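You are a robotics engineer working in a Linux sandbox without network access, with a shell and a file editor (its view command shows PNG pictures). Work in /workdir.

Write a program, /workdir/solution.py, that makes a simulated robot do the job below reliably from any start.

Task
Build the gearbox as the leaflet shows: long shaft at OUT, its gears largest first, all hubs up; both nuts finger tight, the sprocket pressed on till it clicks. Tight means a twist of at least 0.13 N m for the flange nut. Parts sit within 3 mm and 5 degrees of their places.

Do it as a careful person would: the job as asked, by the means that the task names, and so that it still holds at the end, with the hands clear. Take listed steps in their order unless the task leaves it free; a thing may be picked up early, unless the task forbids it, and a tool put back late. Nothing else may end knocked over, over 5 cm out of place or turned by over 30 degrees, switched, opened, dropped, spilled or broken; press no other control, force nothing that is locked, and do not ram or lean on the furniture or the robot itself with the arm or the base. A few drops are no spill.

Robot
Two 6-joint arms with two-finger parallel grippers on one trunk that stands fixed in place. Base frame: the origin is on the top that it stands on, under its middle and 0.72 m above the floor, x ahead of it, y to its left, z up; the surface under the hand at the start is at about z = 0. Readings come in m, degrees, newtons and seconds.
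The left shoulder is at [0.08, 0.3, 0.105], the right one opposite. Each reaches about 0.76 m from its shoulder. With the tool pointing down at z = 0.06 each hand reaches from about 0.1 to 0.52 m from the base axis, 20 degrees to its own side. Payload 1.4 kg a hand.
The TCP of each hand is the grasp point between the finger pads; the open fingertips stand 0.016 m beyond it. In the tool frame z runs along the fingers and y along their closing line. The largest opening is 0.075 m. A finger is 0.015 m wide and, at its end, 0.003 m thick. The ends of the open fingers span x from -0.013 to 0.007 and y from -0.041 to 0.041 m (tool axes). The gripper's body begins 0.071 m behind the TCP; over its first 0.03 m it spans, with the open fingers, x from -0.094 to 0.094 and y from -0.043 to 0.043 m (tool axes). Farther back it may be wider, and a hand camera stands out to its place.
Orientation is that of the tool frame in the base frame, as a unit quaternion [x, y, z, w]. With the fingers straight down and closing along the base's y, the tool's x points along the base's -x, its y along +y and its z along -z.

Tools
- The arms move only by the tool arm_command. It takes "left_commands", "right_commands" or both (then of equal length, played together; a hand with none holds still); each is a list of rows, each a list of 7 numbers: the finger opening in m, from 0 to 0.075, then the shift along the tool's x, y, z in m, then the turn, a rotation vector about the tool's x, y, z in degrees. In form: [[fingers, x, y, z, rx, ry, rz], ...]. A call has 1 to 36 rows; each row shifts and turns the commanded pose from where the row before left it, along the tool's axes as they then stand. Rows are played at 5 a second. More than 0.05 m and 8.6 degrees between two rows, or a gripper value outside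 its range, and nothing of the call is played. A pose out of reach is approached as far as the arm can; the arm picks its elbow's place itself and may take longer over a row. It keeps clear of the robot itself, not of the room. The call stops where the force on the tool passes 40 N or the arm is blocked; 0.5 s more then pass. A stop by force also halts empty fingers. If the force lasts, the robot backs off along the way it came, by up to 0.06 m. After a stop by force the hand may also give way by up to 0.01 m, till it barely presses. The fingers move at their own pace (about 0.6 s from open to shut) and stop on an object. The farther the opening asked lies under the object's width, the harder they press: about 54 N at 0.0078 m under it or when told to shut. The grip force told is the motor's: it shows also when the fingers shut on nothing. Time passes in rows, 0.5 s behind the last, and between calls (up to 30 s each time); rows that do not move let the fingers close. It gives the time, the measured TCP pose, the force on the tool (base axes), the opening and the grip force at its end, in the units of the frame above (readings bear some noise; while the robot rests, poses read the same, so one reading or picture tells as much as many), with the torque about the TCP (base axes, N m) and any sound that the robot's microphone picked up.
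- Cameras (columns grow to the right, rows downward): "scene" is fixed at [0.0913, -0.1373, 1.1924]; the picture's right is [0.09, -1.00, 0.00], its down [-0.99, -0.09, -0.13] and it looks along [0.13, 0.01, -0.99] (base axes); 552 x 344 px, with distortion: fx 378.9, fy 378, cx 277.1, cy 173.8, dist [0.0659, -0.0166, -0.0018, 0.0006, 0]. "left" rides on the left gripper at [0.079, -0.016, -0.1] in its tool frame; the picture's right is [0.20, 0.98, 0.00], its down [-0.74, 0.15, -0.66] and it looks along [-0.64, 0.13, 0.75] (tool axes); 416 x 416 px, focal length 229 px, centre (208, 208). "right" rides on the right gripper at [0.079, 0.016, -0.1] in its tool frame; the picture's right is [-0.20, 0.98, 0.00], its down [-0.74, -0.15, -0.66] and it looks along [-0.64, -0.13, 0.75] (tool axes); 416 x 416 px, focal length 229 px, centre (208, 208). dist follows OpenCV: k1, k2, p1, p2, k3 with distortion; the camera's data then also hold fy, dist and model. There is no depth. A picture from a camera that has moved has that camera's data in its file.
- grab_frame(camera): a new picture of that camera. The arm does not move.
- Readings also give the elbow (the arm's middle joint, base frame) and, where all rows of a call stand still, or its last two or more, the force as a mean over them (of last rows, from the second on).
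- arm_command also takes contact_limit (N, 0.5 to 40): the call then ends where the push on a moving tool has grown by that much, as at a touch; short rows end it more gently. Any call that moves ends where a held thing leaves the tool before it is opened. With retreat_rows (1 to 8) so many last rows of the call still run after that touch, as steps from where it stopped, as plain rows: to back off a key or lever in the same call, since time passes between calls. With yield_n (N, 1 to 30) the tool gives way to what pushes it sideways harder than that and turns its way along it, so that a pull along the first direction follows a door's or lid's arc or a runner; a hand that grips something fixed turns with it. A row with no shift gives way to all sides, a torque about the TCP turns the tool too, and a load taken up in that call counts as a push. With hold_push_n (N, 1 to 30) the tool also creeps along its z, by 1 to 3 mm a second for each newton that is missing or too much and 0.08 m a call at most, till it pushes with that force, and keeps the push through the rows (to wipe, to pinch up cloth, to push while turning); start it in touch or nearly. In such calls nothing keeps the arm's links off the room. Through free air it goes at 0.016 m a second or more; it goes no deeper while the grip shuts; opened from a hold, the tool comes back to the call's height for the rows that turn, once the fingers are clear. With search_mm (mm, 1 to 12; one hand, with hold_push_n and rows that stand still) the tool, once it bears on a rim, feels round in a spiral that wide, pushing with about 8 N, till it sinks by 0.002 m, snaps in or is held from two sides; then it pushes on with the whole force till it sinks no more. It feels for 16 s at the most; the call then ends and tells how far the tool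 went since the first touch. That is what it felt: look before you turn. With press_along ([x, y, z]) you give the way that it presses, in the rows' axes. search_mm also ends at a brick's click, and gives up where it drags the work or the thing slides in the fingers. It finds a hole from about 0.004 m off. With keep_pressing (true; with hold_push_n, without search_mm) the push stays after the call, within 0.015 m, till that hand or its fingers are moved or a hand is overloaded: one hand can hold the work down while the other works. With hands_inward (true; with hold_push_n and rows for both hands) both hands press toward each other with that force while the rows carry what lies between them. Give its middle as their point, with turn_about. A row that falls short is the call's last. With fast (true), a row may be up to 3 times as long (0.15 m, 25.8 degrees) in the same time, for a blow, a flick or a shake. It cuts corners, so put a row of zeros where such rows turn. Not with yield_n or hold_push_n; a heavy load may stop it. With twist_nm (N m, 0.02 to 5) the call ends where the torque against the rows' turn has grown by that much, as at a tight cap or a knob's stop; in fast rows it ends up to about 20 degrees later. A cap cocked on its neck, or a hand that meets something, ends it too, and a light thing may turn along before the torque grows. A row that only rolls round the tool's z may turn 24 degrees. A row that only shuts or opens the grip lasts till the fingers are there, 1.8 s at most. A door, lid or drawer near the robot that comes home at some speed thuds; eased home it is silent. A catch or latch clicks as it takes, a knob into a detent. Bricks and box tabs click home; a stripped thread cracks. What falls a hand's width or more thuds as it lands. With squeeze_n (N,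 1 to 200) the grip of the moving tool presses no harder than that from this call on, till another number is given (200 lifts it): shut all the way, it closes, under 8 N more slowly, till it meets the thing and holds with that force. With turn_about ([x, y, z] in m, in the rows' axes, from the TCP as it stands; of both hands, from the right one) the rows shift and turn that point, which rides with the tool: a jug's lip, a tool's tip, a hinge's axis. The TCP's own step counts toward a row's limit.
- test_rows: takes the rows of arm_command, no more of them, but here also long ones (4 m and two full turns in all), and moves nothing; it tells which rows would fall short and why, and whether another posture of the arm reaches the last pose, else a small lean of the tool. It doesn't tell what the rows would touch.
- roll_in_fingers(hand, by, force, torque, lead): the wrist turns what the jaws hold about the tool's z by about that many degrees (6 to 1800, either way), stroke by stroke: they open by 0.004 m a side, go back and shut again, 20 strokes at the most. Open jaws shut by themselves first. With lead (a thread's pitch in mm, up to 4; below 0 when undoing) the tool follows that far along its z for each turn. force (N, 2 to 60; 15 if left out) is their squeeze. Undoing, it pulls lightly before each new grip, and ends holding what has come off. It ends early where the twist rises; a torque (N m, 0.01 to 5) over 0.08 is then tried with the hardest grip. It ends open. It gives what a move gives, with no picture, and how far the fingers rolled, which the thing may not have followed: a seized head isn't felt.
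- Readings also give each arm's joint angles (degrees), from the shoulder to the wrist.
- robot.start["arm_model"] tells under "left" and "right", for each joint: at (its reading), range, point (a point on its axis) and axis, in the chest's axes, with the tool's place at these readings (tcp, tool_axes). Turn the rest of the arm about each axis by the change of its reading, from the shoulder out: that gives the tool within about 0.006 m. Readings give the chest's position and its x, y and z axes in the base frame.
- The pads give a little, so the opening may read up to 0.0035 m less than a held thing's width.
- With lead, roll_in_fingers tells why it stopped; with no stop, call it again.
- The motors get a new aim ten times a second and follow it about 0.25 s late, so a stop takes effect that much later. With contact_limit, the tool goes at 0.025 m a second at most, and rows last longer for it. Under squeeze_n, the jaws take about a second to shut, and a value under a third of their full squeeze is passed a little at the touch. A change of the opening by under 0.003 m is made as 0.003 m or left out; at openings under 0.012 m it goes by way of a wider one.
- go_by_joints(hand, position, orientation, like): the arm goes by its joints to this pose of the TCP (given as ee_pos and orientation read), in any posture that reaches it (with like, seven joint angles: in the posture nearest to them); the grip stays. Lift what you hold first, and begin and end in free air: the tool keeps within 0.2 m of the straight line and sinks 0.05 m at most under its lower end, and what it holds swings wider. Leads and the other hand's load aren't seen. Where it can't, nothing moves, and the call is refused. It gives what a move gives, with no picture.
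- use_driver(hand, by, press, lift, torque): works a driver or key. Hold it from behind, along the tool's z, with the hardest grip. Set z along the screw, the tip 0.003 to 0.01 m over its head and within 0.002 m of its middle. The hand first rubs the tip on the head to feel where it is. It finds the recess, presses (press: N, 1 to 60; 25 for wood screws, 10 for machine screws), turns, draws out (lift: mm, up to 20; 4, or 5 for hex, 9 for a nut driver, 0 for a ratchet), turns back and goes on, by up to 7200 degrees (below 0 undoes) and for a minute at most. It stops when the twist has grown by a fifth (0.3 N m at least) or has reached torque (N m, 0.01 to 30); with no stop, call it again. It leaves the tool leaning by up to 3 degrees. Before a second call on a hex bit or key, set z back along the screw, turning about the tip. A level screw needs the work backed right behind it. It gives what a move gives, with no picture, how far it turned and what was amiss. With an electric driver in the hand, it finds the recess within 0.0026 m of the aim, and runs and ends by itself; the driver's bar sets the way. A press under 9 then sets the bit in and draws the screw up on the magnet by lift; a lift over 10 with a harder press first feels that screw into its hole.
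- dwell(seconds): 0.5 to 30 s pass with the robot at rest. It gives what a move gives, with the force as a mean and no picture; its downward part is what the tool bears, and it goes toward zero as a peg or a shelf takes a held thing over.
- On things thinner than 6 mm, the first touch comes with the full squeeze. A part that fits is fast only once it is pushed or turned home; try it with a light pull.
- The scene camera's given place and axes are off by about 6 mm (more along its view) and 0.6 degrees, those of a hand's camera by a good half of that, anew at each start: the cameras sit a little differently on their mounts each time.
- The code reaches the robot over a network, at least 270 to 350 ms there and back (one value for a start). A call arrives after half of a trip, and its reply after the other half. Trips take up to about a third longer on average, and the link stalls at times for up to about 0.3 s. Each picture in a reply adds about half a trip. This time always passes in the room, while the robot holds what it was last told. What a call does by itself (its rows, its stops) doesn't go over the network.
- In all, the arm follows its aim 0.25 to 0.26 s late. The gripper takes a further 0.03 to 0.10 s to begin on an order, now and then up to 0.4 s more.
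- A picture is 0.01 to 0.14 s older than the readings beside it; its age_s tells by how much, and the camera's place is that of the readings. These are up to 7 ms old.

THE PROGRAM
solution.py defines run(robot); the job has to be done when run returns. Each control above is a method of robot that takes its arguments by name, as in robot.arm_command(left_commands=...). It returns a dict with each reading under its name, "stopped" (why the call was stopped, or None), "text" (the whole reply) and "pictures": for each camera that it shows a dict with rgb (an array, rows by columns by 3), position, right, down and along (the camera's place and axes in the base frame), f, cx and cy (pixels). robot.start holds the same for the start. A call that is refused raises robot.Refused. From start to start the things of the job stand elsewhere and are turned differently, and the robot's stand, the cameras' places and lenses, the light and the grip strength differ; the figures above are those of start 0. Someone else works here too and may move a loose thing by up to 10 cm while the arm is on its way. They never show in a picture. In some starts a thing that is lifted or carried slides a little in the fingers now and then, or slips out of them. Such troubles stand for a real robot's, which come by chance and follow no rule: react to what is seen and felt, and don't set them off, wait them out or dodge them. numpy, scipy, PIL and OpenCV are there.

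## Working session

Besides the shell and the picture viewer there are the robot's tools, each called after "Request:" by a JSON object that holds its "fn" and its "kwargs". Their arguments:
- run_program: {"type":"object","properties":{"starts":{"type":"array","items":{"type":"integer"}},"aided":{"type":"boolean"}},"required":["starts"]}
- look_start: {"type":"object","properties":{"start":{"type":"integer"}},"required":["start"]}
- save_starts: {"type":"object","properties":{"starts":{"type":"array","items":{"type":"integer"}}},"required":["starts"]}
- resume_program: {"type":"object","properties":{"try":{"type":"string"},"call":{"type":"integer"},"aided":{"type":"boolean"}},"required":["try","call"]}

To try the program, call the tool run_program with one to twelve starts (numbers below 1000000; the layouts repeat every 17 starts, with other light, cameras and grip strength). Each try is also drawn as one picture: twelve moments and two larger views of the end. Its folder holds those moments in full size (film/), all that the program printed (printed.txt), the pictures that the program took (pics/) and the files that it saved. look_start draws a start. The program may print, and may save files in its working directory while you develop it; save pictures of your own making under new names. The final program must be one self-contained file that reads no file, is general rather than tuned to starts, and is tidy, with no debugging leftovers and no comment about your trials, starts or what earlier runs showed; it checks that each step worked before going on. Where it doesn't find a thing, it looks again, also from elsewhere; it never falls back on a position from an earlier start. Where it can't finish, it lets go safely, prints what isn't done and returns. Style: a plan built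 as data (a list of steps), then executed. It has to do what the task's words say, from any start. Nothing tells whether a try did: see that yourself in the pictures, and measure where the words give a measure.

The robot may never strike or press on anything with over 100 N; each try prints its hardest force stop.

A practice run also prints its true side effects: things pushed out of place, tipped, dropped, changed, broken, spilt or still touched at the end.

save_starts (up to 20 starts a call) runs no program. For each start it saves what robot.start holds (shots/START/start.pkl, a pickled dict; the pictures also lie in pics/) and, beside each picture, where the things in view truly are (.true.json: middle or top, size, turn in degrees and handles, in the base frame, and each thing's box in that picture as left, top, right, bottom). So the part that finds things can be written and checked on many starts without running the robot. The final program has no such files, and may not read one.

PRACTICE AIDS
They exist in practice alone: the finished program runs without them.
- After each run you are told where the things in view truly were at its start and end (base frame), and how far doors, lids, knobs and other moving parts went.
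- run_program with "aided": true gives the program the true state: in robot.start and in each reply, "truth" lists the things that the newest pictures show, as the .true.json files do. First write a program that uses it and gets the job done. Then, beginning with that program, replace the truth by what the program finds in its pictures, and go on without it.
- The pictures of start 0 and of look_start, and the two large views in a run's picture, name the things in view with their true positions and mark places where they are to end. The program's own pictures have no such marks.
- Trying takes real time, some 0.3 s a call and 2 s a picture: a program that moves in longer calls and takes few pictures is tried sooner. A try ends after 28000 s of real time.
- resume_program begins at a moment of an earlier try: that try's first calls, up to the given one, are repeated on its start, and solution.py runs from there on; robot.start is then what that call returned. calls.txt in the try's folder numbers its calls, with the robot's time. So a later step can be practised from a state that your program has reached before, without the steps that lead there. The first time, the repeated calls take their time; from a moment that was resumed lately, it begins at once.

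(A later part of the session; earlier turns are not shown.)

```bash
cd /workdir; cat src/g_search.py; cat src/j_plan.py
```

```text
# -------------------------------------------------------------------- search

PART_KINDS = list(dict.fromkeys(KINDS[3:]))


def window_of(shape):
    """How far a thing may be from where the votes put it."""
    return sigmas_of(0.5, 2 if shape.period >= np.pi else 30 * bool(shape.period), 2, 1)


@dataclass(frozen=True)
class Outlook:
    """A pose of a hand, its camera's view from there, and how well that shows each cell of the bench."""
    arm: Arm
    pose: np.ndarray
    view: View
    quality: np.ndarray


class Scout(Room):
    """Finds the housing, the leaflet and the parts with the hands' cameras."""

    def __init__(self, robot):
        super().__init__(robot)
        self.cells, self.outlooks, self.mistakes = None, [], []

    def draw_in(self, arm, inward=0.0, tilt=10 * DEG):
        """Lifts the hand and draws it toward the arm's foot, which needs no knowledge of the room."""
        goal = arm.poised(-np.sign(arm.foot[1]) * inward, NEAREST, tilt=tilt)
        up = self.column(arm, arm.pose, 0.19)
        arm.follow(up + self.sweep(arm, up[-1], goal) + [goal])
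        arm.learn_trail(0.9)

    def spot_housing(self, arm):
        """Goes through a new picture for the housing, allowing that the camera looks higher or lower than told."""
        view, shape = self.picture(arm), self.housing.shape
        believed, outward = view.pose, level(heading(arm.pose[:3, 3] - arm.foot))
        for pitch in np.array([0, 4, -4]) * DEG:
            view.pose = twisted(believed, np.r_[np.cross(Z, outward) * pitch, 0, 0, 0])
            for _, pose in candidates([Overhead(view, arm.foot + 0.36 * outward, 0.3, 0.004)], shape, 5):
                match = Outline(view, shape, pose, []).match(np.diag(sigmas_of(4, 4, 8, 15) ** 2))
                if match and match.share > 0.65 and match.count > 300:
                    seen = believed @ inverse(view.pose) @ twisted(pose, match.twist)
                    guess = upright(seen[:3, 3] * [1, 1, 0], heading(seen[:3, 0]))
                    half_turn = upright([0, 0, 0], np.pi * (guess[0, 0] < 0))
                    self.housing.put(None, guess @ half_turn, sigmas_of(0.02, 10, 100, 0.1))
                    information = np.diag(sigmas_of(1, 1, 6, 6) ** -2)
                    self.belief.update(self.housing.slope_against(arm.camera), self.MATCH_NOISE, information,
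                                       information @ twist_between(guess, seen))
                    return True
        return False

    def find_housing(self):
        for arm in self.arms:
            self.draw_in(arm, 10 * DEG)
        for tilt, inward, arm in itertools.product((10, 22), (10, 40, -20, 65), self.arms):
            self.draw_in(arm, inward * DEG, tilt * DEG)
            if self.spot_housing(arm):
                return
        raise Trouble("found no housing")

    def find_leaflet(self, views):
        """Goes through views of the housing, with their poses in its frame, for the leaflet behind it."""
        overheads = [Overhead(view, [0.22, 0], 0.45, 0.004) for view in views]
        for score, pose in candidates(overheads, self.leaflet.shape, 20, np.arange(-21, 22, 1.5) * DEG):
            if score > 0.3 and LEAFLET_ZONE < pose[0, 3] < BENCH_BACK * MM:
                return self.leaflet.put(self.housing, pose, np.zeros(6))

    def stand_before(self, arm, back, roll):
        """Takes the hand that far before the housing, rolled by so many degrees, if there is room."""
        toward = self.housing.position - arm.foot
        pose = arm.poised(heading(toward), max(length(toward) - back, NEAREST), roll * DEG, 10 * DEG)
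        if pose is None or self.clearance(arm, pose, self.hull(arm), self.solids()) < 0.015:
            return False
        self.travel(arm, pose)
        return True

    def get_bearings(self, arm, stops):
        """Learns how the arm errs from looks at the housing; gives the views that showed it, in its frame."""
        self.park(self.other(arm))
        views = []
        for stop in stops:
            if self.stand_before(arm, *stop) and self.look(arm, self.housing)[0]:
                views.append(self.view.posed(inverse(self.housing.pose) @ self.view.pose))
                if self.leaflet.known:
                    self.discover(arm)
        return views

    def vacant(self, point, view, *but):
        """Whether a part could stand there, in plain sight."""
        x, y, _ = carry(inverse(self.housing.pose), point) / MM
        sight = np.linspace(point, view.eye, 30)
        return (BENCH_FRONT < x < BENCH_BACK and abs(y) < BENCH_HALF and self.leaflet_gaps(sight).min() > 0.005
                and gaps(np.array([[*point[:2], 0.008, 0]]), self.solids(*but)) > 0.006)

    def likeness(self, shape, pose, vote):
        """How much the last picture looks like a thing of that shape there."""
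        score = vote * self.view.paint_match(shape, pose)
        if shape.teeth and score > 0.2:
            score *= 2 * self.view.teeth_match(shape, pose)
        match = score > 0.2 and Outline(self.view, shape, pose, self.solids(self.rack, *self.parts)).match(np.diag(window_of(shape) ** 2))
        return score * match.share ** 2 if match and match.count >= 14 else 0.0

    def discover(self, arm):
        """Goes through the last picture for parts that are not known to be where it shows them."""
        view, found = self.view, []
        overhead = Overhead(view, view.aim, 0.26, 0.002)
        for kind in PART_KINDS:
            for vote, pose in candidates([overhead], SHAPES[kind], 8):
                pose = shifted(pose, ("shaft" in kind) * RACK_FOOT * MM * Z)
                found.append((self.likeness(SHAPES[kind], pose, vote), kind, pose))
        for score, kind, pose in sorted(found, key=lambda entry: -entry[0]):
            spot = pose[:3, 3]
            rival = max((other for other, name, at in found if name != kind and length(at[:3, 3] - spot) < 0.02), default=0)
            astray = [part for part in self.parts if part.kind == kind and not self.seen.get(part) and not (part.dropped and "shaft" in kind) and
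                      (not part.known or not part.parent and length(part.position - spot) < 0.16)]
            if score > max(0.2, rival + 0.06) and astray:
                part = min(astray, key=lambda part: (not part.known or length(part.position - spot) > 0.03, part.known))
                if self.vacant(spot, view, part, *[self.rack] * ("shaft" in kind)) and not (part.dropped and self.distrust(part, pose) < 1):
                    self.adopt(arm, part, pose)
        shafts = self.named("long shaft"), self.named("short shaft")
        if not self.rack.known and all(shaft.known for shaft in shafts):
            first, second = (shaft.position * [1, 1, 0] for shaft in shafts)
            self.rack.put(None, upright((first + second) / 2, heading(second - first) - np.pi / 2), sigmas_of(0.05, 3, 10, 0.2))

    def adopt(self, arm, part, pose):
        window = window_of(part.shape)
        part.put(None, pose, sigmas_of(0.3, window[2] / DEG, 100, 0.3))
        self.seen[part] = part.known = bool(self.sight(arm, self.view, part, window))
        part.fallen = False
        self.view.pose = arm.camera.pose

    def coverage(self, view, points, solids):
        """How well a view shows a part at each of these points."""
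        sight = view.eye - points
        quality = np.clip((0.48 - length(sight)) / 0.12, 0, 1) * np.clip((sight[:, 2] / length(sight) - 0.45) / 0.25, 0, 1)
        for offset in (X, -X, Y, -Y):
            near = np.flatnonzero(quality)
            if len(near):
                quality[near] *= view.shows(view.project(points[near] + 0.03 * offset))
        near = np.flatnonzero(quality)
        quality[near] *= ~hidden_by(points[near], view.eye, solids, -0.008)
        quality[near] *= self.leaflet_gaps(np.linspace(points[near], view.eye, 12)).min(0) > 0.005
        return quality

    def plan_outlooks(self):
        """Lists the poses from which a hand can look at the bench, with what each would show."""
        grid = itertools.product(range(BENCH_FRONT + 20, BENCH_BACK - 10, 30), range(30 - BENCH_HALF, BENCH_HALF, 30), [10])
        cells, solids = carry(self.housing.pose, np.array(list(grid)) * MM), self.solids(*self.parts)
        self.cells = np.array([cell for cell in cells if self.leaflet_gaps(cell) > 0.02 and gaps(np.array([[*cell, 0]]), solids) > 0.01])
        for arm in self.arms:
            blank, hull = View(self.robot.start["pictures"][arm.side]).posed(arm.camera.pose), hull_balls(arm.side, OPEN)
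            blank.hide_gripper(arm.pose, OPEN)
            for swing, reach, roll in itertools.product(np.arange(-130, 131, 15) * DEG, np.arange(0.18, 0.55, 0.07), np.arange(-90, 91, 45) * DEG):
                pose = arm.poised(swing, reach, roll)
                if pose is not None and self.clearance(arm, pose, hull, solids) > 0.03:
                    view = blank.posed(pose @ arm.camera.local)
                    self.outlooks.append(Outlook(arm, pose, view, self.coverage(view, self.cells, solids)))

    def effort(self, outlook):
        arm, other = outlook.arm, self.other(outlook.arm)
        twist = twist_between(arm.pose, outlook.pose)
        return 1 + length(twist[:3]) / 5 + length(twist[3:]) + (other.miss(self.rests[other]) > 0.03) / 2

    def look_from(self, outlook):
        """Goes there and looks for parts; tells whether it got there."""
        arm = outlook.arm
        try:
            self.park(self.other(arm))
            arm.opening = OPEN
            self.travel(arm, outlook.pose)
        except Trouble:
            return False
        self.look(arm)
        self.discover(arm)
        return True

    def relief(self, part, grid):
        """The least and the most height at which a fallen part could rest on each cell."""
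        solids = np.vstack([thing.solids() for thing in self.known(part, self.leaflet)])
        broad = solids[(solids[:, 2] > 0.015) | (solids[:, 4] < 0.04)] + [0, 0, 0, 0, 0.01]
        tops = heights(grid, self.solids(part, self.rack), -4 * MM) + np.float32(self.leaflet_gaps(grid + 0.02 * Z) < -0.005)
        return tops, heights(grid, broad, 4 * MM)

    def misplace(self, part):
        """Notes that a part is not as it was believed to be."""
        part.known = False
        self.mistakes.append((part, part.pose))

    def distrust(self, part, pose):
        """A factor for a find that has proved wrong before, or that is the other shaft."""
        poses = [wrong for thing, wrong in self.mistakes if thing is part and part.dropped]
        poses += 3 * [other.pose for other in self.parts if other is not part and other.shape.slender and part.shape.slender]
        return 0.8 ** sum(length((wrong - pose)[:2, 3]) < 0.02 and wrong[:3, 2] @ pose[:3, 2] > 0.9 for wrong in poses)

    def inspect(self, part, point):
        """Looks at a place from three sides for a part that may lie any way up."""
        solids, shape, views, eyes = self.solids(part), part.shape.lying, [], []
        spots = point * [1, 1, 0] + np.array(list(itertools.product(*[np.arange(-2, 3) * 0.02] * 2, [0.02])))
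        spots[:, 2] += heights(spots, solids, 0.008)
        worths = [self.coverage(outlook.view, spots, solids).mean() / self.effort(outlook) ** 0.3 for outlook in self.outlooks]
        while len(views) < 3 and len(eyes) < 6 and not part.known:
            apart = [min([1, *(length(outlook.view.eye - eye) / 0.15 for eye in eyes)]) for outlook in self.outlooks]
            outlook = self.outlooks[np.argmax(np.multiply(worths, apart))]
            eyes.append(outlook.view.eye)
            if self.look_from(outlook):
                views.append(self.view)
        if part.known or not views or not shape.fallen:
            return
        overheads = [Overhead(view, point, 0.09 + shape.tall / 2, 2 * MM + shape.tall / 150) for view in views]
        found = []
        for vote, pose in fallen_candidates(overheads, shape, *self.relief(part, overheads[0].grid), 24):
            if fallen_paint(views, shape, pose) > 0.1:
                likeness, pose = fit_fallen(views, shape, pose, solids)
                found.append((vote * likeness * self.distrust(part, pose), pose))
        score, pose = max(found, key=lambda entry: entry[0], default=(0, None))
        if score > 0.2:
            if part.kind == "bearing" and pose[2, 2] < 0:
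                pose = pose @ frame(DOWN, shape.tall * Z)
            rest = bedded(shape, pose)
            part.put(None, *((pose, sigmas_of(4, 4, 4, 3)) if rest is None else (rest, sigmas_of(1, 4, 4, 0.7))))
            part.dropped, part.fallen = True, part.leaning or not shape.slender

    def hunches(self, part):
        """Places in the last picture that look somewhat like the part, upright or fallen."""
        view, shape = self.view, part.shape.lying
        if not shape.fallen:
            found = candidates([Overhead(view, view.aim, 0.26, 0.002)], shape, 2)
            return [pose[:3, 3] for vote, pose in found if vote > 0.28 and self.vacant(pose[:3, 3], view)]
        overhead = Overhead(view, view.aim, 0.26, 3 * MM)
        tops, supports = self.relief(part, overhead.grid)
        found = fallen_candidates([overhead], shape, tops, 0 * supports, 12)
        return [shape.middle(pose) for vote, pose in found if vote * fallen_paint([view], shape, pose) > 0.5
                and self.vacant(shape.middle(pose) * [1, 1, 0], view)]

    def survey_bench(self, chances, looks):
        """Looks again and again where the chances left are best; yields after each look."""
        outlooks = list(self.outlooks)
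        for _ in range(looks):
            outlook = outlooks.pop(int(np.argmax([chances @ outlook.quality / self.effort(outlook) for outlook in outlooks])))
            if self.look_from(outlook):
                chances = chances * (1 - 0.9 * self.coverage(self.view, self.cells, self.solids(*self.parts)))
                yield

    def search(self, part, around=None):
        """Looks for a part where it was lost, at what looks like it on the bench, and in the housing."""
        inspected, chances = [], np.ones(len(self.cells))

        def follow_up(points):
            for point in points:
                if not part.known and all(length((point - other)[:2]) > 0.05 for other in inspected):
                    inspected.append(point)
                    self.inspect(part, point)
            return part.known

        if around is not None:
            chances = np.exp(-length(self.cells - around * [1, 1, 0]) / 0.1)
            if follow_up([around] + [self.housing.position] * int(length((around - self.housing.position)[:2]) < 0.14)):
                return
        for _ in self.survey_bench(chances, 22):
            if part.known or len(inspected) < 8 and follow_up(self.hunches(part)[:2]):
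                return
        follow_up(carry(self.housing.pose, np.array([[0, 0, 0], [0.08, 0.07, 0], [0.08, -0.07, 0]])))

    def survey(self):
        self.find_housing()
        for arm in self.arms:
            self.choose_rest(arm)
        for stops in (((0.12, 0), (0.06, 0), (0.04, 25), (0.06, -25)), ((0.15, 15), (0.15, -15), (0.02, 40), (0.02, -40))):
            views = self.get_bearings(self.arm, stops)
            if len(views) > 1:
                self.find_leaflet(views)
            if self.leaflet.known:
                break
        else:
            raise Trouble("the hand's camera does not show the housing with a leaflet behind it")
        self.get_bearings(self.other(self.arm), ((0.2, 0), (0.17, 25), (0.2, -25)))
        self.plan_outlooks()
        for _ in self.survey_bench(np.ones(len(self.cells)), 16):
            if all(part.known for part in self.parts):
                break


# ---------------------------------------------------------------------- plan

@dataclass(frozen=True)
class Step:
    """A part, the place of its foot in the housing (mm), how it is fitted, and how that is checked and finished."""
    kind: str
    y: float
    z: float
    fit: Callable
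    finish: Callable

    def __str__(self):
        return self.kind + {0: "", 1: " on the IN side", -1: " on the OUT side"}[np.sign(self.y)]


GEAR_PAIRS = [("small red gear", "large red gear"), ("small yellow gear", "large yellow gear"),
              ("large blue gear", "small blue gear"), ("large green gear", "small green gear")]
PLAN = [
    Step("bearing", OUT, SEAT_FLOOR, Builder.fit_bearing, Builder.level_bearing),
    Step("bearing", IN, SEAT_FLOOR, Builder.fit_bearing, Builder.level_bearing),
    Step("short shaft", IN, SHAFT_FOOT, Builder.fit_shaft, Builder.check_shaft),
    Step("long shaft", OUT, SHAFT_FOOT, Builder.fit_shaft, Builder.check_shaft),
    *(Step(kind, y, GEAR_FOOT + tier * GEAR_TALL, Builder.fit_gear, Builder.mesh_gear)
      for tier, pair in enumerate(GEAR_PAIRS) for kind, y in zip(pair, (IN, OUT))),
    Step("bridge", 0, POST_TOP, Builder.fit_bridge, Builder.level_bridge),
    Step("nut", POST_Y, NUT_FOOT, Builder.fit_nut, Builder.tighten_nut),
    Step("nut", -POST_Y, NUT_FOOT, Builder.fit_nut, Builder.tighten_nut),
    Step("sprocket", OUT, SPROCKET_FOOT, Builder.fit_sprocket, Builder.click_sprocket),
]


class Job(Builder):
    """Goes through the plan, and tries a step again where it fails."""

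    ATTEMPTS = 8

    def __init__(self, robot):
        super().__init__(robot)
        self.fitted = []

    def choose(self, kind):
        """The part of a kind that is under way, has gone astray, or else is nearest."""
        def rank(part):
            astray = part.fallen or not part.known and part.position.any()
            return not part.parent, not astray, not part.known, length(part.position - self.arm.foot)

        return min((part for part in self.parts if part.kind == kind and part not in self.fitted), key=rank)

    def recover(self, part, step):
        """Finds a lost part and stands a fallen one up, unless it has fallen into its place."""
        searches = 0
        for _ in range(12):
            off = length((part.position - self.place(step.y, 0))[:2])
            if part.fallen and not part.leaning and off < (3.5 if part.known else 8) * MM:
                part.put(self.housing, inverse(self.housing.pose) @ part.pose, sigmas_of(2, 10, 1, 4))
                part.fallen = False
            elif not part.known and searches < 2:
                self.search(part, part.position if part.position.any() else None)
                searches = 0 if part.known else searches + 1
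            elif not part.known:
                raise Lost(f"found no {part.kind}")
            elif part.fallen:
                self.set_aside(self.pick_fallen(part))
            else:
                return
        raise Trouble(f"the {part.kind} does not stay upright")

    def draw_back(self):
        """Notes a part that has left the fingers, and lifts the hands clear."""
        for arm in self.arms:
            arm.play(arm.still(2))
            part = arm.held
            if part and arm.width < EMPTY:
                part.put(None, part.pose, ON_TABLE)
                arm.held, part.known, part.dropped, part.fallen = None, False, True, True
            if not arm.held:
                arm.set_opening(max(arm.opening, min(arm.width + CLOSE_FIT, OPEN)))
            arm.play(arm.rows((self.column(arm, arm.eased(), 0.17) or [])[1:], 0.015))

    def carry_out(self, step):
        for attempt in range(self.ATTEMPTS):
            try:
                if attempt:
                    self.draw_back()
                for arm in self.arms:
                    self.set_aside(arm)
                part = self.choose(step.kind)
                self.recover(part, step)
                if part.parent is not self.housing:
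                    step.fit(self, part, step.y, step.z)
                step.finish(self, part, step.y, step.z)
                return self.fitted.append(part)
            except Trouble as trouble:
                print(f"{step}: {trouble}")
        raise Lost(f"gave up on the {step}")

    def clear_away(self):
        """Puts down what is still held and takes the hands away from the work."""
        self.draw_back()
        for arm in self.rests:
            try:
                self.set_aside(arm)
                self.park(arm)
            except Trouble as trouble:
                print(trouble)


def run(robot):
    job = Job(robot)
    try:
        job.survey()
        for step in PLAN:
            job.carry_out(step)
    except (Trouble, Lost, robot.Refused) as trouble:
        print(trouble)
    job.clear_away()
    left = PLAN[len(job.fitted):]
    print("Not done: " + ", ".join(map(str, left)) if left else "The gearbox is built.")
```

```bash
cd /workdir; cat src/h_handling.py
```

```text
# ------------------------------------------------------------------ handling

@dataclass(frozen=True)
class Grip:
    """The fingertips' height over a part's foot, its width there, and the turn between its pairs of flats.

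    sway scales how far pictures may change the held part's lean; on a small part they hardly show it.
    """
    tip: float
    width: float
    period: float = 0.0
    sway: float = 1.0

    def doubt(self, sigmas):
        return sigmas * [self.sway, self.sway, 1, 1, 1, 1]

    def fits(self, width):
        return -4.5 * MM < width - self.width < 1.5 * MM


GRIPS = {"bearing": Grip(5.5 * MM, 35 * MM), "long shaft": Grip(60 * MM, 15 * MM), "short shaft": Grip(40 * MM, 15 * MM),
         "bridge": Grip(2 * MM, 38 * MM, np.pi), "nut": Grip(5.5 * MM, 15 * MM, 60 * DEG, 0.25), "sprocket": Grip(6.5 * MM, 27 * MM),
         **{name: Grip(12 * MM, 26 * MM) for name in TEETH}}
TILTS = np.r_[0:46:5, -6:-43:-6] * DEG
ALL_ROUND = np.arange(0, 360, 15) * DEG
WIDE_SPARE, SPARE, CLOSE_FIT, EMPTY = np.array([24, 16, 8, 6]) * MM
WAY_OUT, HIGHEST_DROP = (0.015, 0.035, 0.06), 0.035
ATTITUDES = list(itertools.product(np.arange(-24, 25, 12) * DEG, np.arange(-40, 69, 4) * DEG, np.array([0, 90, -90]) * DEG, (0, 3 * MM, 6 * MM)))
DIP, SLIDE_FORCE = 3 * MM, 4.5
FRESH_GRIP = np.array([0.7 * DEG, 1.5 * DEG, 0.7 * DEG, MM, 0.4 * MM, MM])


def grasp_pose(kind, foot, yaw, tilt):
    """The tool's pose on an upright part with its foot there."""
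    axes = tool_axes(yaw, tilt)
    return frame(axes, foot + (GRIPS[kind].tip + TIP_BEYOND * np.cos(tilt) + TIP_HALF * abs(np.sin(tilt))) * Z - axes @ PINCH)


def poke_pose(arm, point, attitude):
    """The tool's pose with the shut fingertips at a point; an attitude is a turn, tilt and roll, and how far they stop short."""
    yaw, tilt, roll, short = attitude
    outward = heading(point - arm.foot)
    axes = tool_axes(outward + yaw, tilt) @ turn(roll * Z)
    return frame(axes, point - short * level(outward) - axes @ FINGERTIP)


def shortfall(pose, hull):
    """How far the hand must be raised to stay just clear of the bench."""
    return max(MM - (carry(pose, hull[:, :3])[:, 2] - 1.25 * hull[:, 3]).min(), 0)


def backed(pose, distance):
    return shifted(pose, -distance * pose[:3, 2])


def tilt_cost(tilt):
    return 1.5 * tilt + 5 * max(tilt - 25 * DEG, 0) if tilt >= 0 else 0.5 - 3 * tilt


def yaw_of(tool):
    return heading(tool[:3, 1]) - np.pi / 2


def tilt_against(local):
    """The tool's tilt that has a thing upright, given the thing's pose in the tool's frame."""
    return np.arctan2(-local[0, 2], -local[2, 2])


@dataclass(frozen=True)
class Grasp:
    cost: float
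    arm: Arm
    yaw: float
    tilt: float


@dataclass(frozen=True)
class Berth:
    """Where a part is taken or left: its foot, the straight way up from there, and the tool's possible headings."""
    foot: np.ndarray
    rise: float
    yaws: np.ndarray
    spare: float = SPARE
    sunk: float = 0.0
    tilts: tuple = (-np.pi, np.pi)


class Handler(Scout):
    """Picks parts up, puts them down, and slides them within reach."""

    def __init__(self, robot):
        super().__init__(robot)
        self.failures = []

    def misgiving(self, arm, point, yaw):
        """A cost for coming at a point the way that has failed there."""
        return sum(3 * np.exp(-(wrap(yaw - way) / (30 * DEG)) ** 2) for who, where, way in self.failures
                   if who is arm and length(where - point) < 0.02)

    def berth_of(self, thing):
        period = GRIPS[thing.kind].period
        across = heading(thing.pose[:3, 0]) + np.pi / 2
        yaws = across + np.arange(0, 2 * np.pi - 0.01, period) if period else ALL_ROUND
        return Berth(thing.position, 0.025, yaws)

    def best_grasp(self, arm, thing, berth, tilt):
        """The best heading of the tool at a berth, or None."""
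        if not berth.tilts[0] <= tilt <= berth.tilts[1]:
            return None
        hull, solids = hull_balls(arm.side, GRIPS[thing.kind].width + berth.spare), self.solids(thing)
        outward, best = heading(berth.foot - arm.linkage.base), None
        for yaw in sorted(berth.yaws, key=lambda yaw: abs(wrap(yaw - outward))):
            pose = grasp_pose(thing.kind, berth.foot, yaw, tilt)
            cost = 0.6 * abs(wrap(yaw - outward)) + tilt_cost(tilt) + self.misgiving(arm, berth.foot, yaw)
            slack = min(arm.slack(pose), arm.slack(shifted(pose, berth.rise * Z)))
            if slack < 2 * DEG or best and cost > best.cost:
                continue
            column = self.column(arm, shifted(pose, berth.rise * Z), 0.16)
            if column is None:
                continue
            gap = self.clearance(arm, pose, hull, solids) + berth.sunk
            if gap > 0.002:
                gap = min(gap, *(self.clearance(arm, above, hull, solids) for above in column[::2]))
            cost += max(0.018 - gap, 0) ** 2 / 0.008 ** 2 + max(6 * DEG - slack, 0) / (4 * DEG)
            if gap > 0.002 and (not best or cost < best.cost):
                best = Grasp(cost, arm, yaw, tilt)
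        return best

    def best_pair(self, arm, thing, source, target):
        """The cheapest grasp at one berth and its counterpart at the other, or None."""
        pairs = []
        for tilt in TILTS:
            leave = self.best_grasp(arm, thing, target, tilt)
            take = leave and self.best_grasp(arm, thing, source, tilt)
            if take:
                pairs.append((take, leave))
        return min(pairs, key=lambda pair: pair[0].cost + pair[1].cost, default=None)

    def pick(self, thing, grasp):
        arm, grip = grasp.arm, GRIPS[thing.kind]
        offset = grasp.yaw - heading(thing.pose[:3, 0])

        def goal(height=0.0):
            yaw = heading(thing.pose[:3, 0]) + offset if grip.period else grasp.yaw
            return shifted(grasp_pose(thing.kind, thing.position, yaw, grasp.tilt), height * Z)

        self.park(self.other(arm))
        self.failures.append((arm, thing.position, grasp.yaw))
        arm.opening = grip.width + SPARE
        clear = thing.shape.tall - grip.tip
        self.travel(arm, arm.lifted(goal(), goal(clear + 0.055)[2, 3]))
        self.belief.loosen(thing.slot, ON_TABLE * [0, 0, 1, 1, 1, 0])
        self.confirm(arm, thing)
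        arm.settle(arm.lifted(goal(), goal(clear + 0.008)[2, 3]), 1.5 * MM, 2)
        self.confirm(arm, thing, hidden=True)
        arm.settle(goal(), 1.2 * MM, 5)
        arm.set_opening(0)
        if not grip.fits(arm.width):  # too wide means that the tips met a flange, too narrow that they slid off the top
            thing.local = shifted(thing.local, np.sign(arm.width - grip.width) * 3 * MM * Z)
            arm.set_opening(grip.width + SPARE)
            arm.settle(goal(), MM, 5)
        self.close_on(arm, thing)
        self.failures.pop()

    def confirm(self, arm, thing, hidden=False):
        """Makes sure that a part is still there, and notes where neighbours have got to."""
        believed, there = thing.position, self.look(arm, thing)[0]
        thing.known = there = hidden if there is None else there
        if not there or any(self.seen.get(part) is False and not part.parent for part in self.parts):
            self.discover(arm)
        if not thing.known:
            self.misplace(thing)
        if not thing.known or not there and length(thing.position - believed) > 8 * MM:
            raise Trouble(f"the {thing.kind} is not where it was")

    def shut_on(self, arm, thing, fits):
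        if arm.opening:
            arm.set_opening(0)
        if not fits(arm.width):
            if thing.dropped:
                self.misplace(thing)
            raise Trouble(f"the fingers did not close on the {thing.kind} as they should")
        arm.held = thing

    def close_on(self, arm, thing):
        """Grips an upright part, which centres it between the fingers and turns its flats to them."""
        grip = GRIPS[thing.kind]
        self.shut_on(arm, thing, grip.fits)
        yaw, own = yaw_of(arm.pose), heading(thing.pose[:3, 0])
        own -= wrap(own + np.pi / 2 - yaw, grip.period) if grip.period else 0
        pinch = carry(arm.pose, PINCH)
        foot = thing.position - level(yaw + np.pi / 2) * ((thing.position - pinch) @ level(yaw + np.pi / 2))
        thing.put(arm, inverse(arm.pose) @ upright(foot, own), grip.doubt(FRESH_GRIP))

    def holding(self, arm, foot, yaw):
        """The tool's pose that has the held part upright with its foot there."""
        pose = inverse(arm.held.local)
        return upright(foot, yaw - yaw_of(pose)) @ pose

    def pitched(self, arm, pitch):
        """The tool's pose that has the held part pitched about the closing line, just touching the bench at the origin."""
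        pose, shape = frame(turn(pitch * Y)) @ self.holding(arm, 0 * Z, 0), arm.held.shape
        part = pose @ arm.held.local
        return shifted(pose, -shape.middle(part) * [1, 1, 0] - carry(part, shape.rims)[:, 2].min() * Z)

    def let_go(self, arm, parent, local, sigmas, opening=None):
        thing, arm.held = arm.held, None
        arm.set_opening(opening or GRIPS[thing.kind].width + CLOSE_FIT)
        thing.put(parent, local, sigmas)

    def free_spots(self, thing, arms):
        """Places on the table that these arms reach and that leave the most room round the thing."""
        own, solids = np.array(thing.shape.solids) * MM, self.solids(thing)
        balls = np.c_[carry(upright(0.005 * Z, heading(thing.pose[:3, 0])), own[:, :3] * [1, 1, 0]), own[:, 2]]
        spots = []
        for spot in itertools.product(np.arange(0.14, 0.48, 0.02), np.arange(-0.5, 0.51, 0.02), [0.0]):
            reaches = [length((spot - arm.linkage.base)[:2]) for arm in arms]
            if min(reaches) > NEAREST and max(reaches) < 0.48 and self.leaflet_gaps(balls[:, :3] + spot).min() > 0.11:
                room = gaps(balls + [*spot, 0], solids)
                if room > 0.012:
                    spots.append((0.2 * max(max(reaches), 0.36) + max(0.24 - min(reaches), 0) - room + 0.02 * length(spot - thing.position), spot))
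        roomy = [spot for _, spot in sorted(spots)]
        return spaced(roomy, 10) + spaced(sorted(roomy, key=lambda spot: length(spot - arms[-1].foot)), 6)

    def fetch(self, thing, arm, target):
        """Gets the thing into this arm's hand, by way of the table if it can't take it as the target needs."""
        for _ in range(6):
            source = self.berth_of(thing)
            direct = self.best_pair(arm, thing, source, target)
            cost, detour = total(direct) - 2.0, None
            for giver in self.arms if cost > 1.0 and not (direct and thing.shape.slender) else ():
                if all(self.best_grasp(giver, thing, source, tilt) is None for tilt in TILTS):
                    continue
                for spot in self.free_spots(thing, [arm, giver]):
                    stage = Berth(spot, 0.025, source.yaws)
                    onward = self.best_pair(arm, thing, stage, target)
                    there = total(onward) < cost and self.best_pair(giver, thing, source, stage)
                    if there and total(onward) + total(there) / 2 < cost:
                        cost, detour = total(onward) + total(there) / 2, (spot, *there)
                        if total(onward) < 3.0:
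                            break
            if detour:
                spot, take, leave = detour
                self.pick(thing, take)
                self.put_down(take.arm, upright(spot, leave.yaw))
                take.arm.follow([shifted(take.arm.pose, 0.025 * Z)])
            elif direct:
                self.pick(thing, direct[0])
                return direct[1]
            elif thing.shape.slender or not self.slide(thing):
                break
        raise Trouble(f"found no way to take the {thing.kind}")

    def slide_ends(self, arm, thing):
        """Where straight and free slides could end, the best place to take the thing from first."""
        own, solids, yaws, ends = thing.solids(), self.solids(thing), self.berth_of(thing).yaws, []
        for angle in heading(arm.foot - thing.position) + np.arange(0, 360, 18) * DEG:
            for count in range(1, 11):
                shift = 0.02 * count * level(angle)
                balls, end = np.c_[own[:, :2] + shift[:2], np.full(len(own), 0.005), own[:, 2]], thing.position + shift
                if gaps(balls, solids) < 0.008 or (self.leaflet_gaps(balls[:, :3]) - balls[:, 3]).min() < 0.01:
                    break
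                if count % 2 == 0:
                    grasps = (self.best_grasp(arm, thing, Berth(end, 0.025, yaws), tilt) for tilt in TILTS[2:10:2])
                    cost = min((grasp.cost for grasp in grasps if grasp), default=10 + 40 * length(end - arm.foot))
                    ends.append((cost + 10 * length(shift), end))
        return [end for _, end in sorted(ends, key=lambda entry: entry[0])]

    def slide_attitude(self, arm, thing, end):
        """The most upright attitude of the shut fingers that leaves room all the way, or None."""
        hull, solids = hull_balls(arm.side, 0), self.solids(thing)
        points = np.linspace(thing.position, end, 2 + int(length(end - thing.position) / 0.02)) + (thing.shape.tall - DIP) * Z
        for attitude in sorted(ATTITUDES, key=lambda way: abs(way[1] - 15 * DEG) + abs(way[0]) + way[3] / MM * 5 * DEG + self.misgiving(arm, thing.position, way[2])):
            poses = [poke_pose(arm, point, attitude) for point in points]
            if all(arm.slack(pose) > 0.5 * DEG and self.clearance(arm, pose, hull, solids) > 0.005 for pose in poses):
                columns = [self.column(arm, pose, 0.16) for pose in (poses[0], poses[-1])]
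                if all(columns) and all(self.clearance(arm, pose, hull, solids) > 0.005 for column in columns for pose in column):
                    return attitude
        return None

    def slide(self, thing):
        """Draws a part that can't be gripped nearer, with the fingertips in its bore; tells whether there was a way."""
        arm = min(self.arms, key=lambda arm: length(arm.foot - thing.position))
        ways = ((end, self.slide_attitude(arm, thing, end)) for end in self.slide_ends(arm, thing)[:25])
        end, attitude = next((way for way in ways if way[1]), (None, None))
        if not attitude:
            return False

        def over(foot, height):
            pose = poke_pose(arm, foot + (thing.shape.tall - DIP) * Z, attitude)
            return arm.lifted(pose, pose[2, 3] + height) if height else pose

        self.park(self.other(arm))
        self.failures.append((arm, thing.position, attitude[2]))
        arm.opening = 0.0
        self.travel(arm, over(thing.position, 0.06))
        self.belief.loosen(thing.slot, ON_TABLE * [0, 0, 1, 1, 1, 0])
        for height in (0.025, 0.012):
            self.confirm(arm, thing, hidden=height < 0.02)
            arm.settle(over(thing.position, height), 2 * MM, 3)
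        self.confirm(arm, thing, hidden=True)
        track = np.linspace(thing.position, end, 2 + int(length(end - thing.position) / 0.006))
        poses = [arm.linkage.pushing(over(foot, 0), -SLIDE_FORCE * Z) for foot in track]
        arm.follow([over(track[0], 0), poses[0]], 4 * MM, 2)
        arm.follow(poses + [over(end, 0), over(end, 0.015), over(end, 0.06)], 0.01)
        thing.put(None, upright(end, heading(thing.pose[:3, 0])), sigmas_of(0.3, 5, 8, 0.3))
        self.confirm(arm, thing)
        return True

    def put_down(self, arm, place, pitch=0.0, spare=SPARE):
        """Sets the held part on the bench; one that is not upright there has to be found again."""
        thing = arm.held

        def goal(height):
            return shifted(place @ self.pitched(arm, pitch), height * Z)

        self.travel(arm, arm.lifted(goal(0), goal(0.02)[2, 3]))
        for _ in range(1 + thing.shape.slender):
            self.look(arm, thing)
            arm.settle(goal(0.008), MM, 2)
        arm.follow([goal(height) for height in (0.003, 0, -0.002, -0.003)])
        rest = upright(thing.shape.middle(thing.pose) * [1, 1, 0], heading(thing.pose[:3, 0]))
        self.let_go(arm, None, rest, sigmas_of(0.3, 30 if thing.fallen else 3, 4, 0.3), arm.width + spare)
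        thing.fallen, thing.known = False, abs(pitch) < 10 * DEG

    def room_behind(self, arm, pose, hull, solids):
        """The least clearance at a pose and on the way out from it, first along the fingers and then up."""
        poses = [pose] + [backed(pose, distance) for distance in WAY_OUT]
        column = min(map(arm.slack, poses)) > 2.5 * DEG and self.column(arm, poses[-1], 0.17)
        return min(self.clearance(arm, pose, hull, solids) for pose in poses + column[2::2]) if column else -np.inf

    def landings(self, arm, hull):
        """Places to let go of the held part at, with its pitch and the tool's pose there; the most upright come first.

        A shaft must stand or lie, while other parts topple onto their foot. A part that stays down points its foot outward.
        """
        thing, shaft, options = arm.held, arm.held.shape.slender, []
        spots = self.free_spots(thing, [self.arm, arm]) + (self.free_spots(thing, [arm]) if arm is not self.arm else [])
        for pitch in np.arange(-180, 181, 90 if shaft else 4) * DEG:
            pose = self.pitched(arm, pitch)
            drop = shortfall(pose, hull)
            if pose[2, 2] < -0.2 and drop <= (0 if shaft and not pitch else HIGHEST_DROP):
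                for (rank, spot), yaw in itertools.product(enumerate(spots), ALL_ROUND):
                    aside = wrap(yaw - heading(spot - arm.foot))
                    cost = abs(pitch) + 7 * drop + 0.01 * rank + 0.02 * abs(aside) + 0.15 * np.sin(pitch) * np.cos(aside)
                    place = upright(spot + drop * Z, yaw)
                    options.append((cost, place, pitch, place @ pose))
        return [option[1:] for option in sorted(options, key=lambda option: option[0])]

    def set_aside(self, arm):
        """Puts what the hand holds, if anything, on a free spot of the bench, as nearly upright as the arm can turn it."""
        thing = arm.held
        if not thing:
            return
        hull, solids = hull_balls(arm.side, min(arm.width + WIDE_SPARE, OPEN)), self.solids(thing)
        body = np.c_[carry(thing.local, thing.shape.rims), np.full(len(thing.shape.rims), 0.011)]
        for place, pitch, pose in self.landings(arm, hull):
            if (arm.slack(pose) > 4 * DEG and self.column(arm, pose, 0.17)
                    and self.room_behind(arm, pose, np.vstack([hull, body]), solids) > 4 * MM):
                self.put_down(arm, place, pitch, WIDE_SPARE)
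                return arm.follow([backed(arm.pose, distance) for distance in WAY_OUT], 0.015)
        raise Trouble(f"found no place to put the {thing.kind} down")


def spaced(spots, count):
    """The first few spots that lie well apart."""
    chosen = []
    for spot in map(np.array, spots):
        if len(chosen) < count and all(length(spot - other) > 0.035 for other in chosen):
            chosen.append(spot)
    return chosen


def total(pair):
    return pair[0].cost + pair[1].cost if pair else np.inf
```

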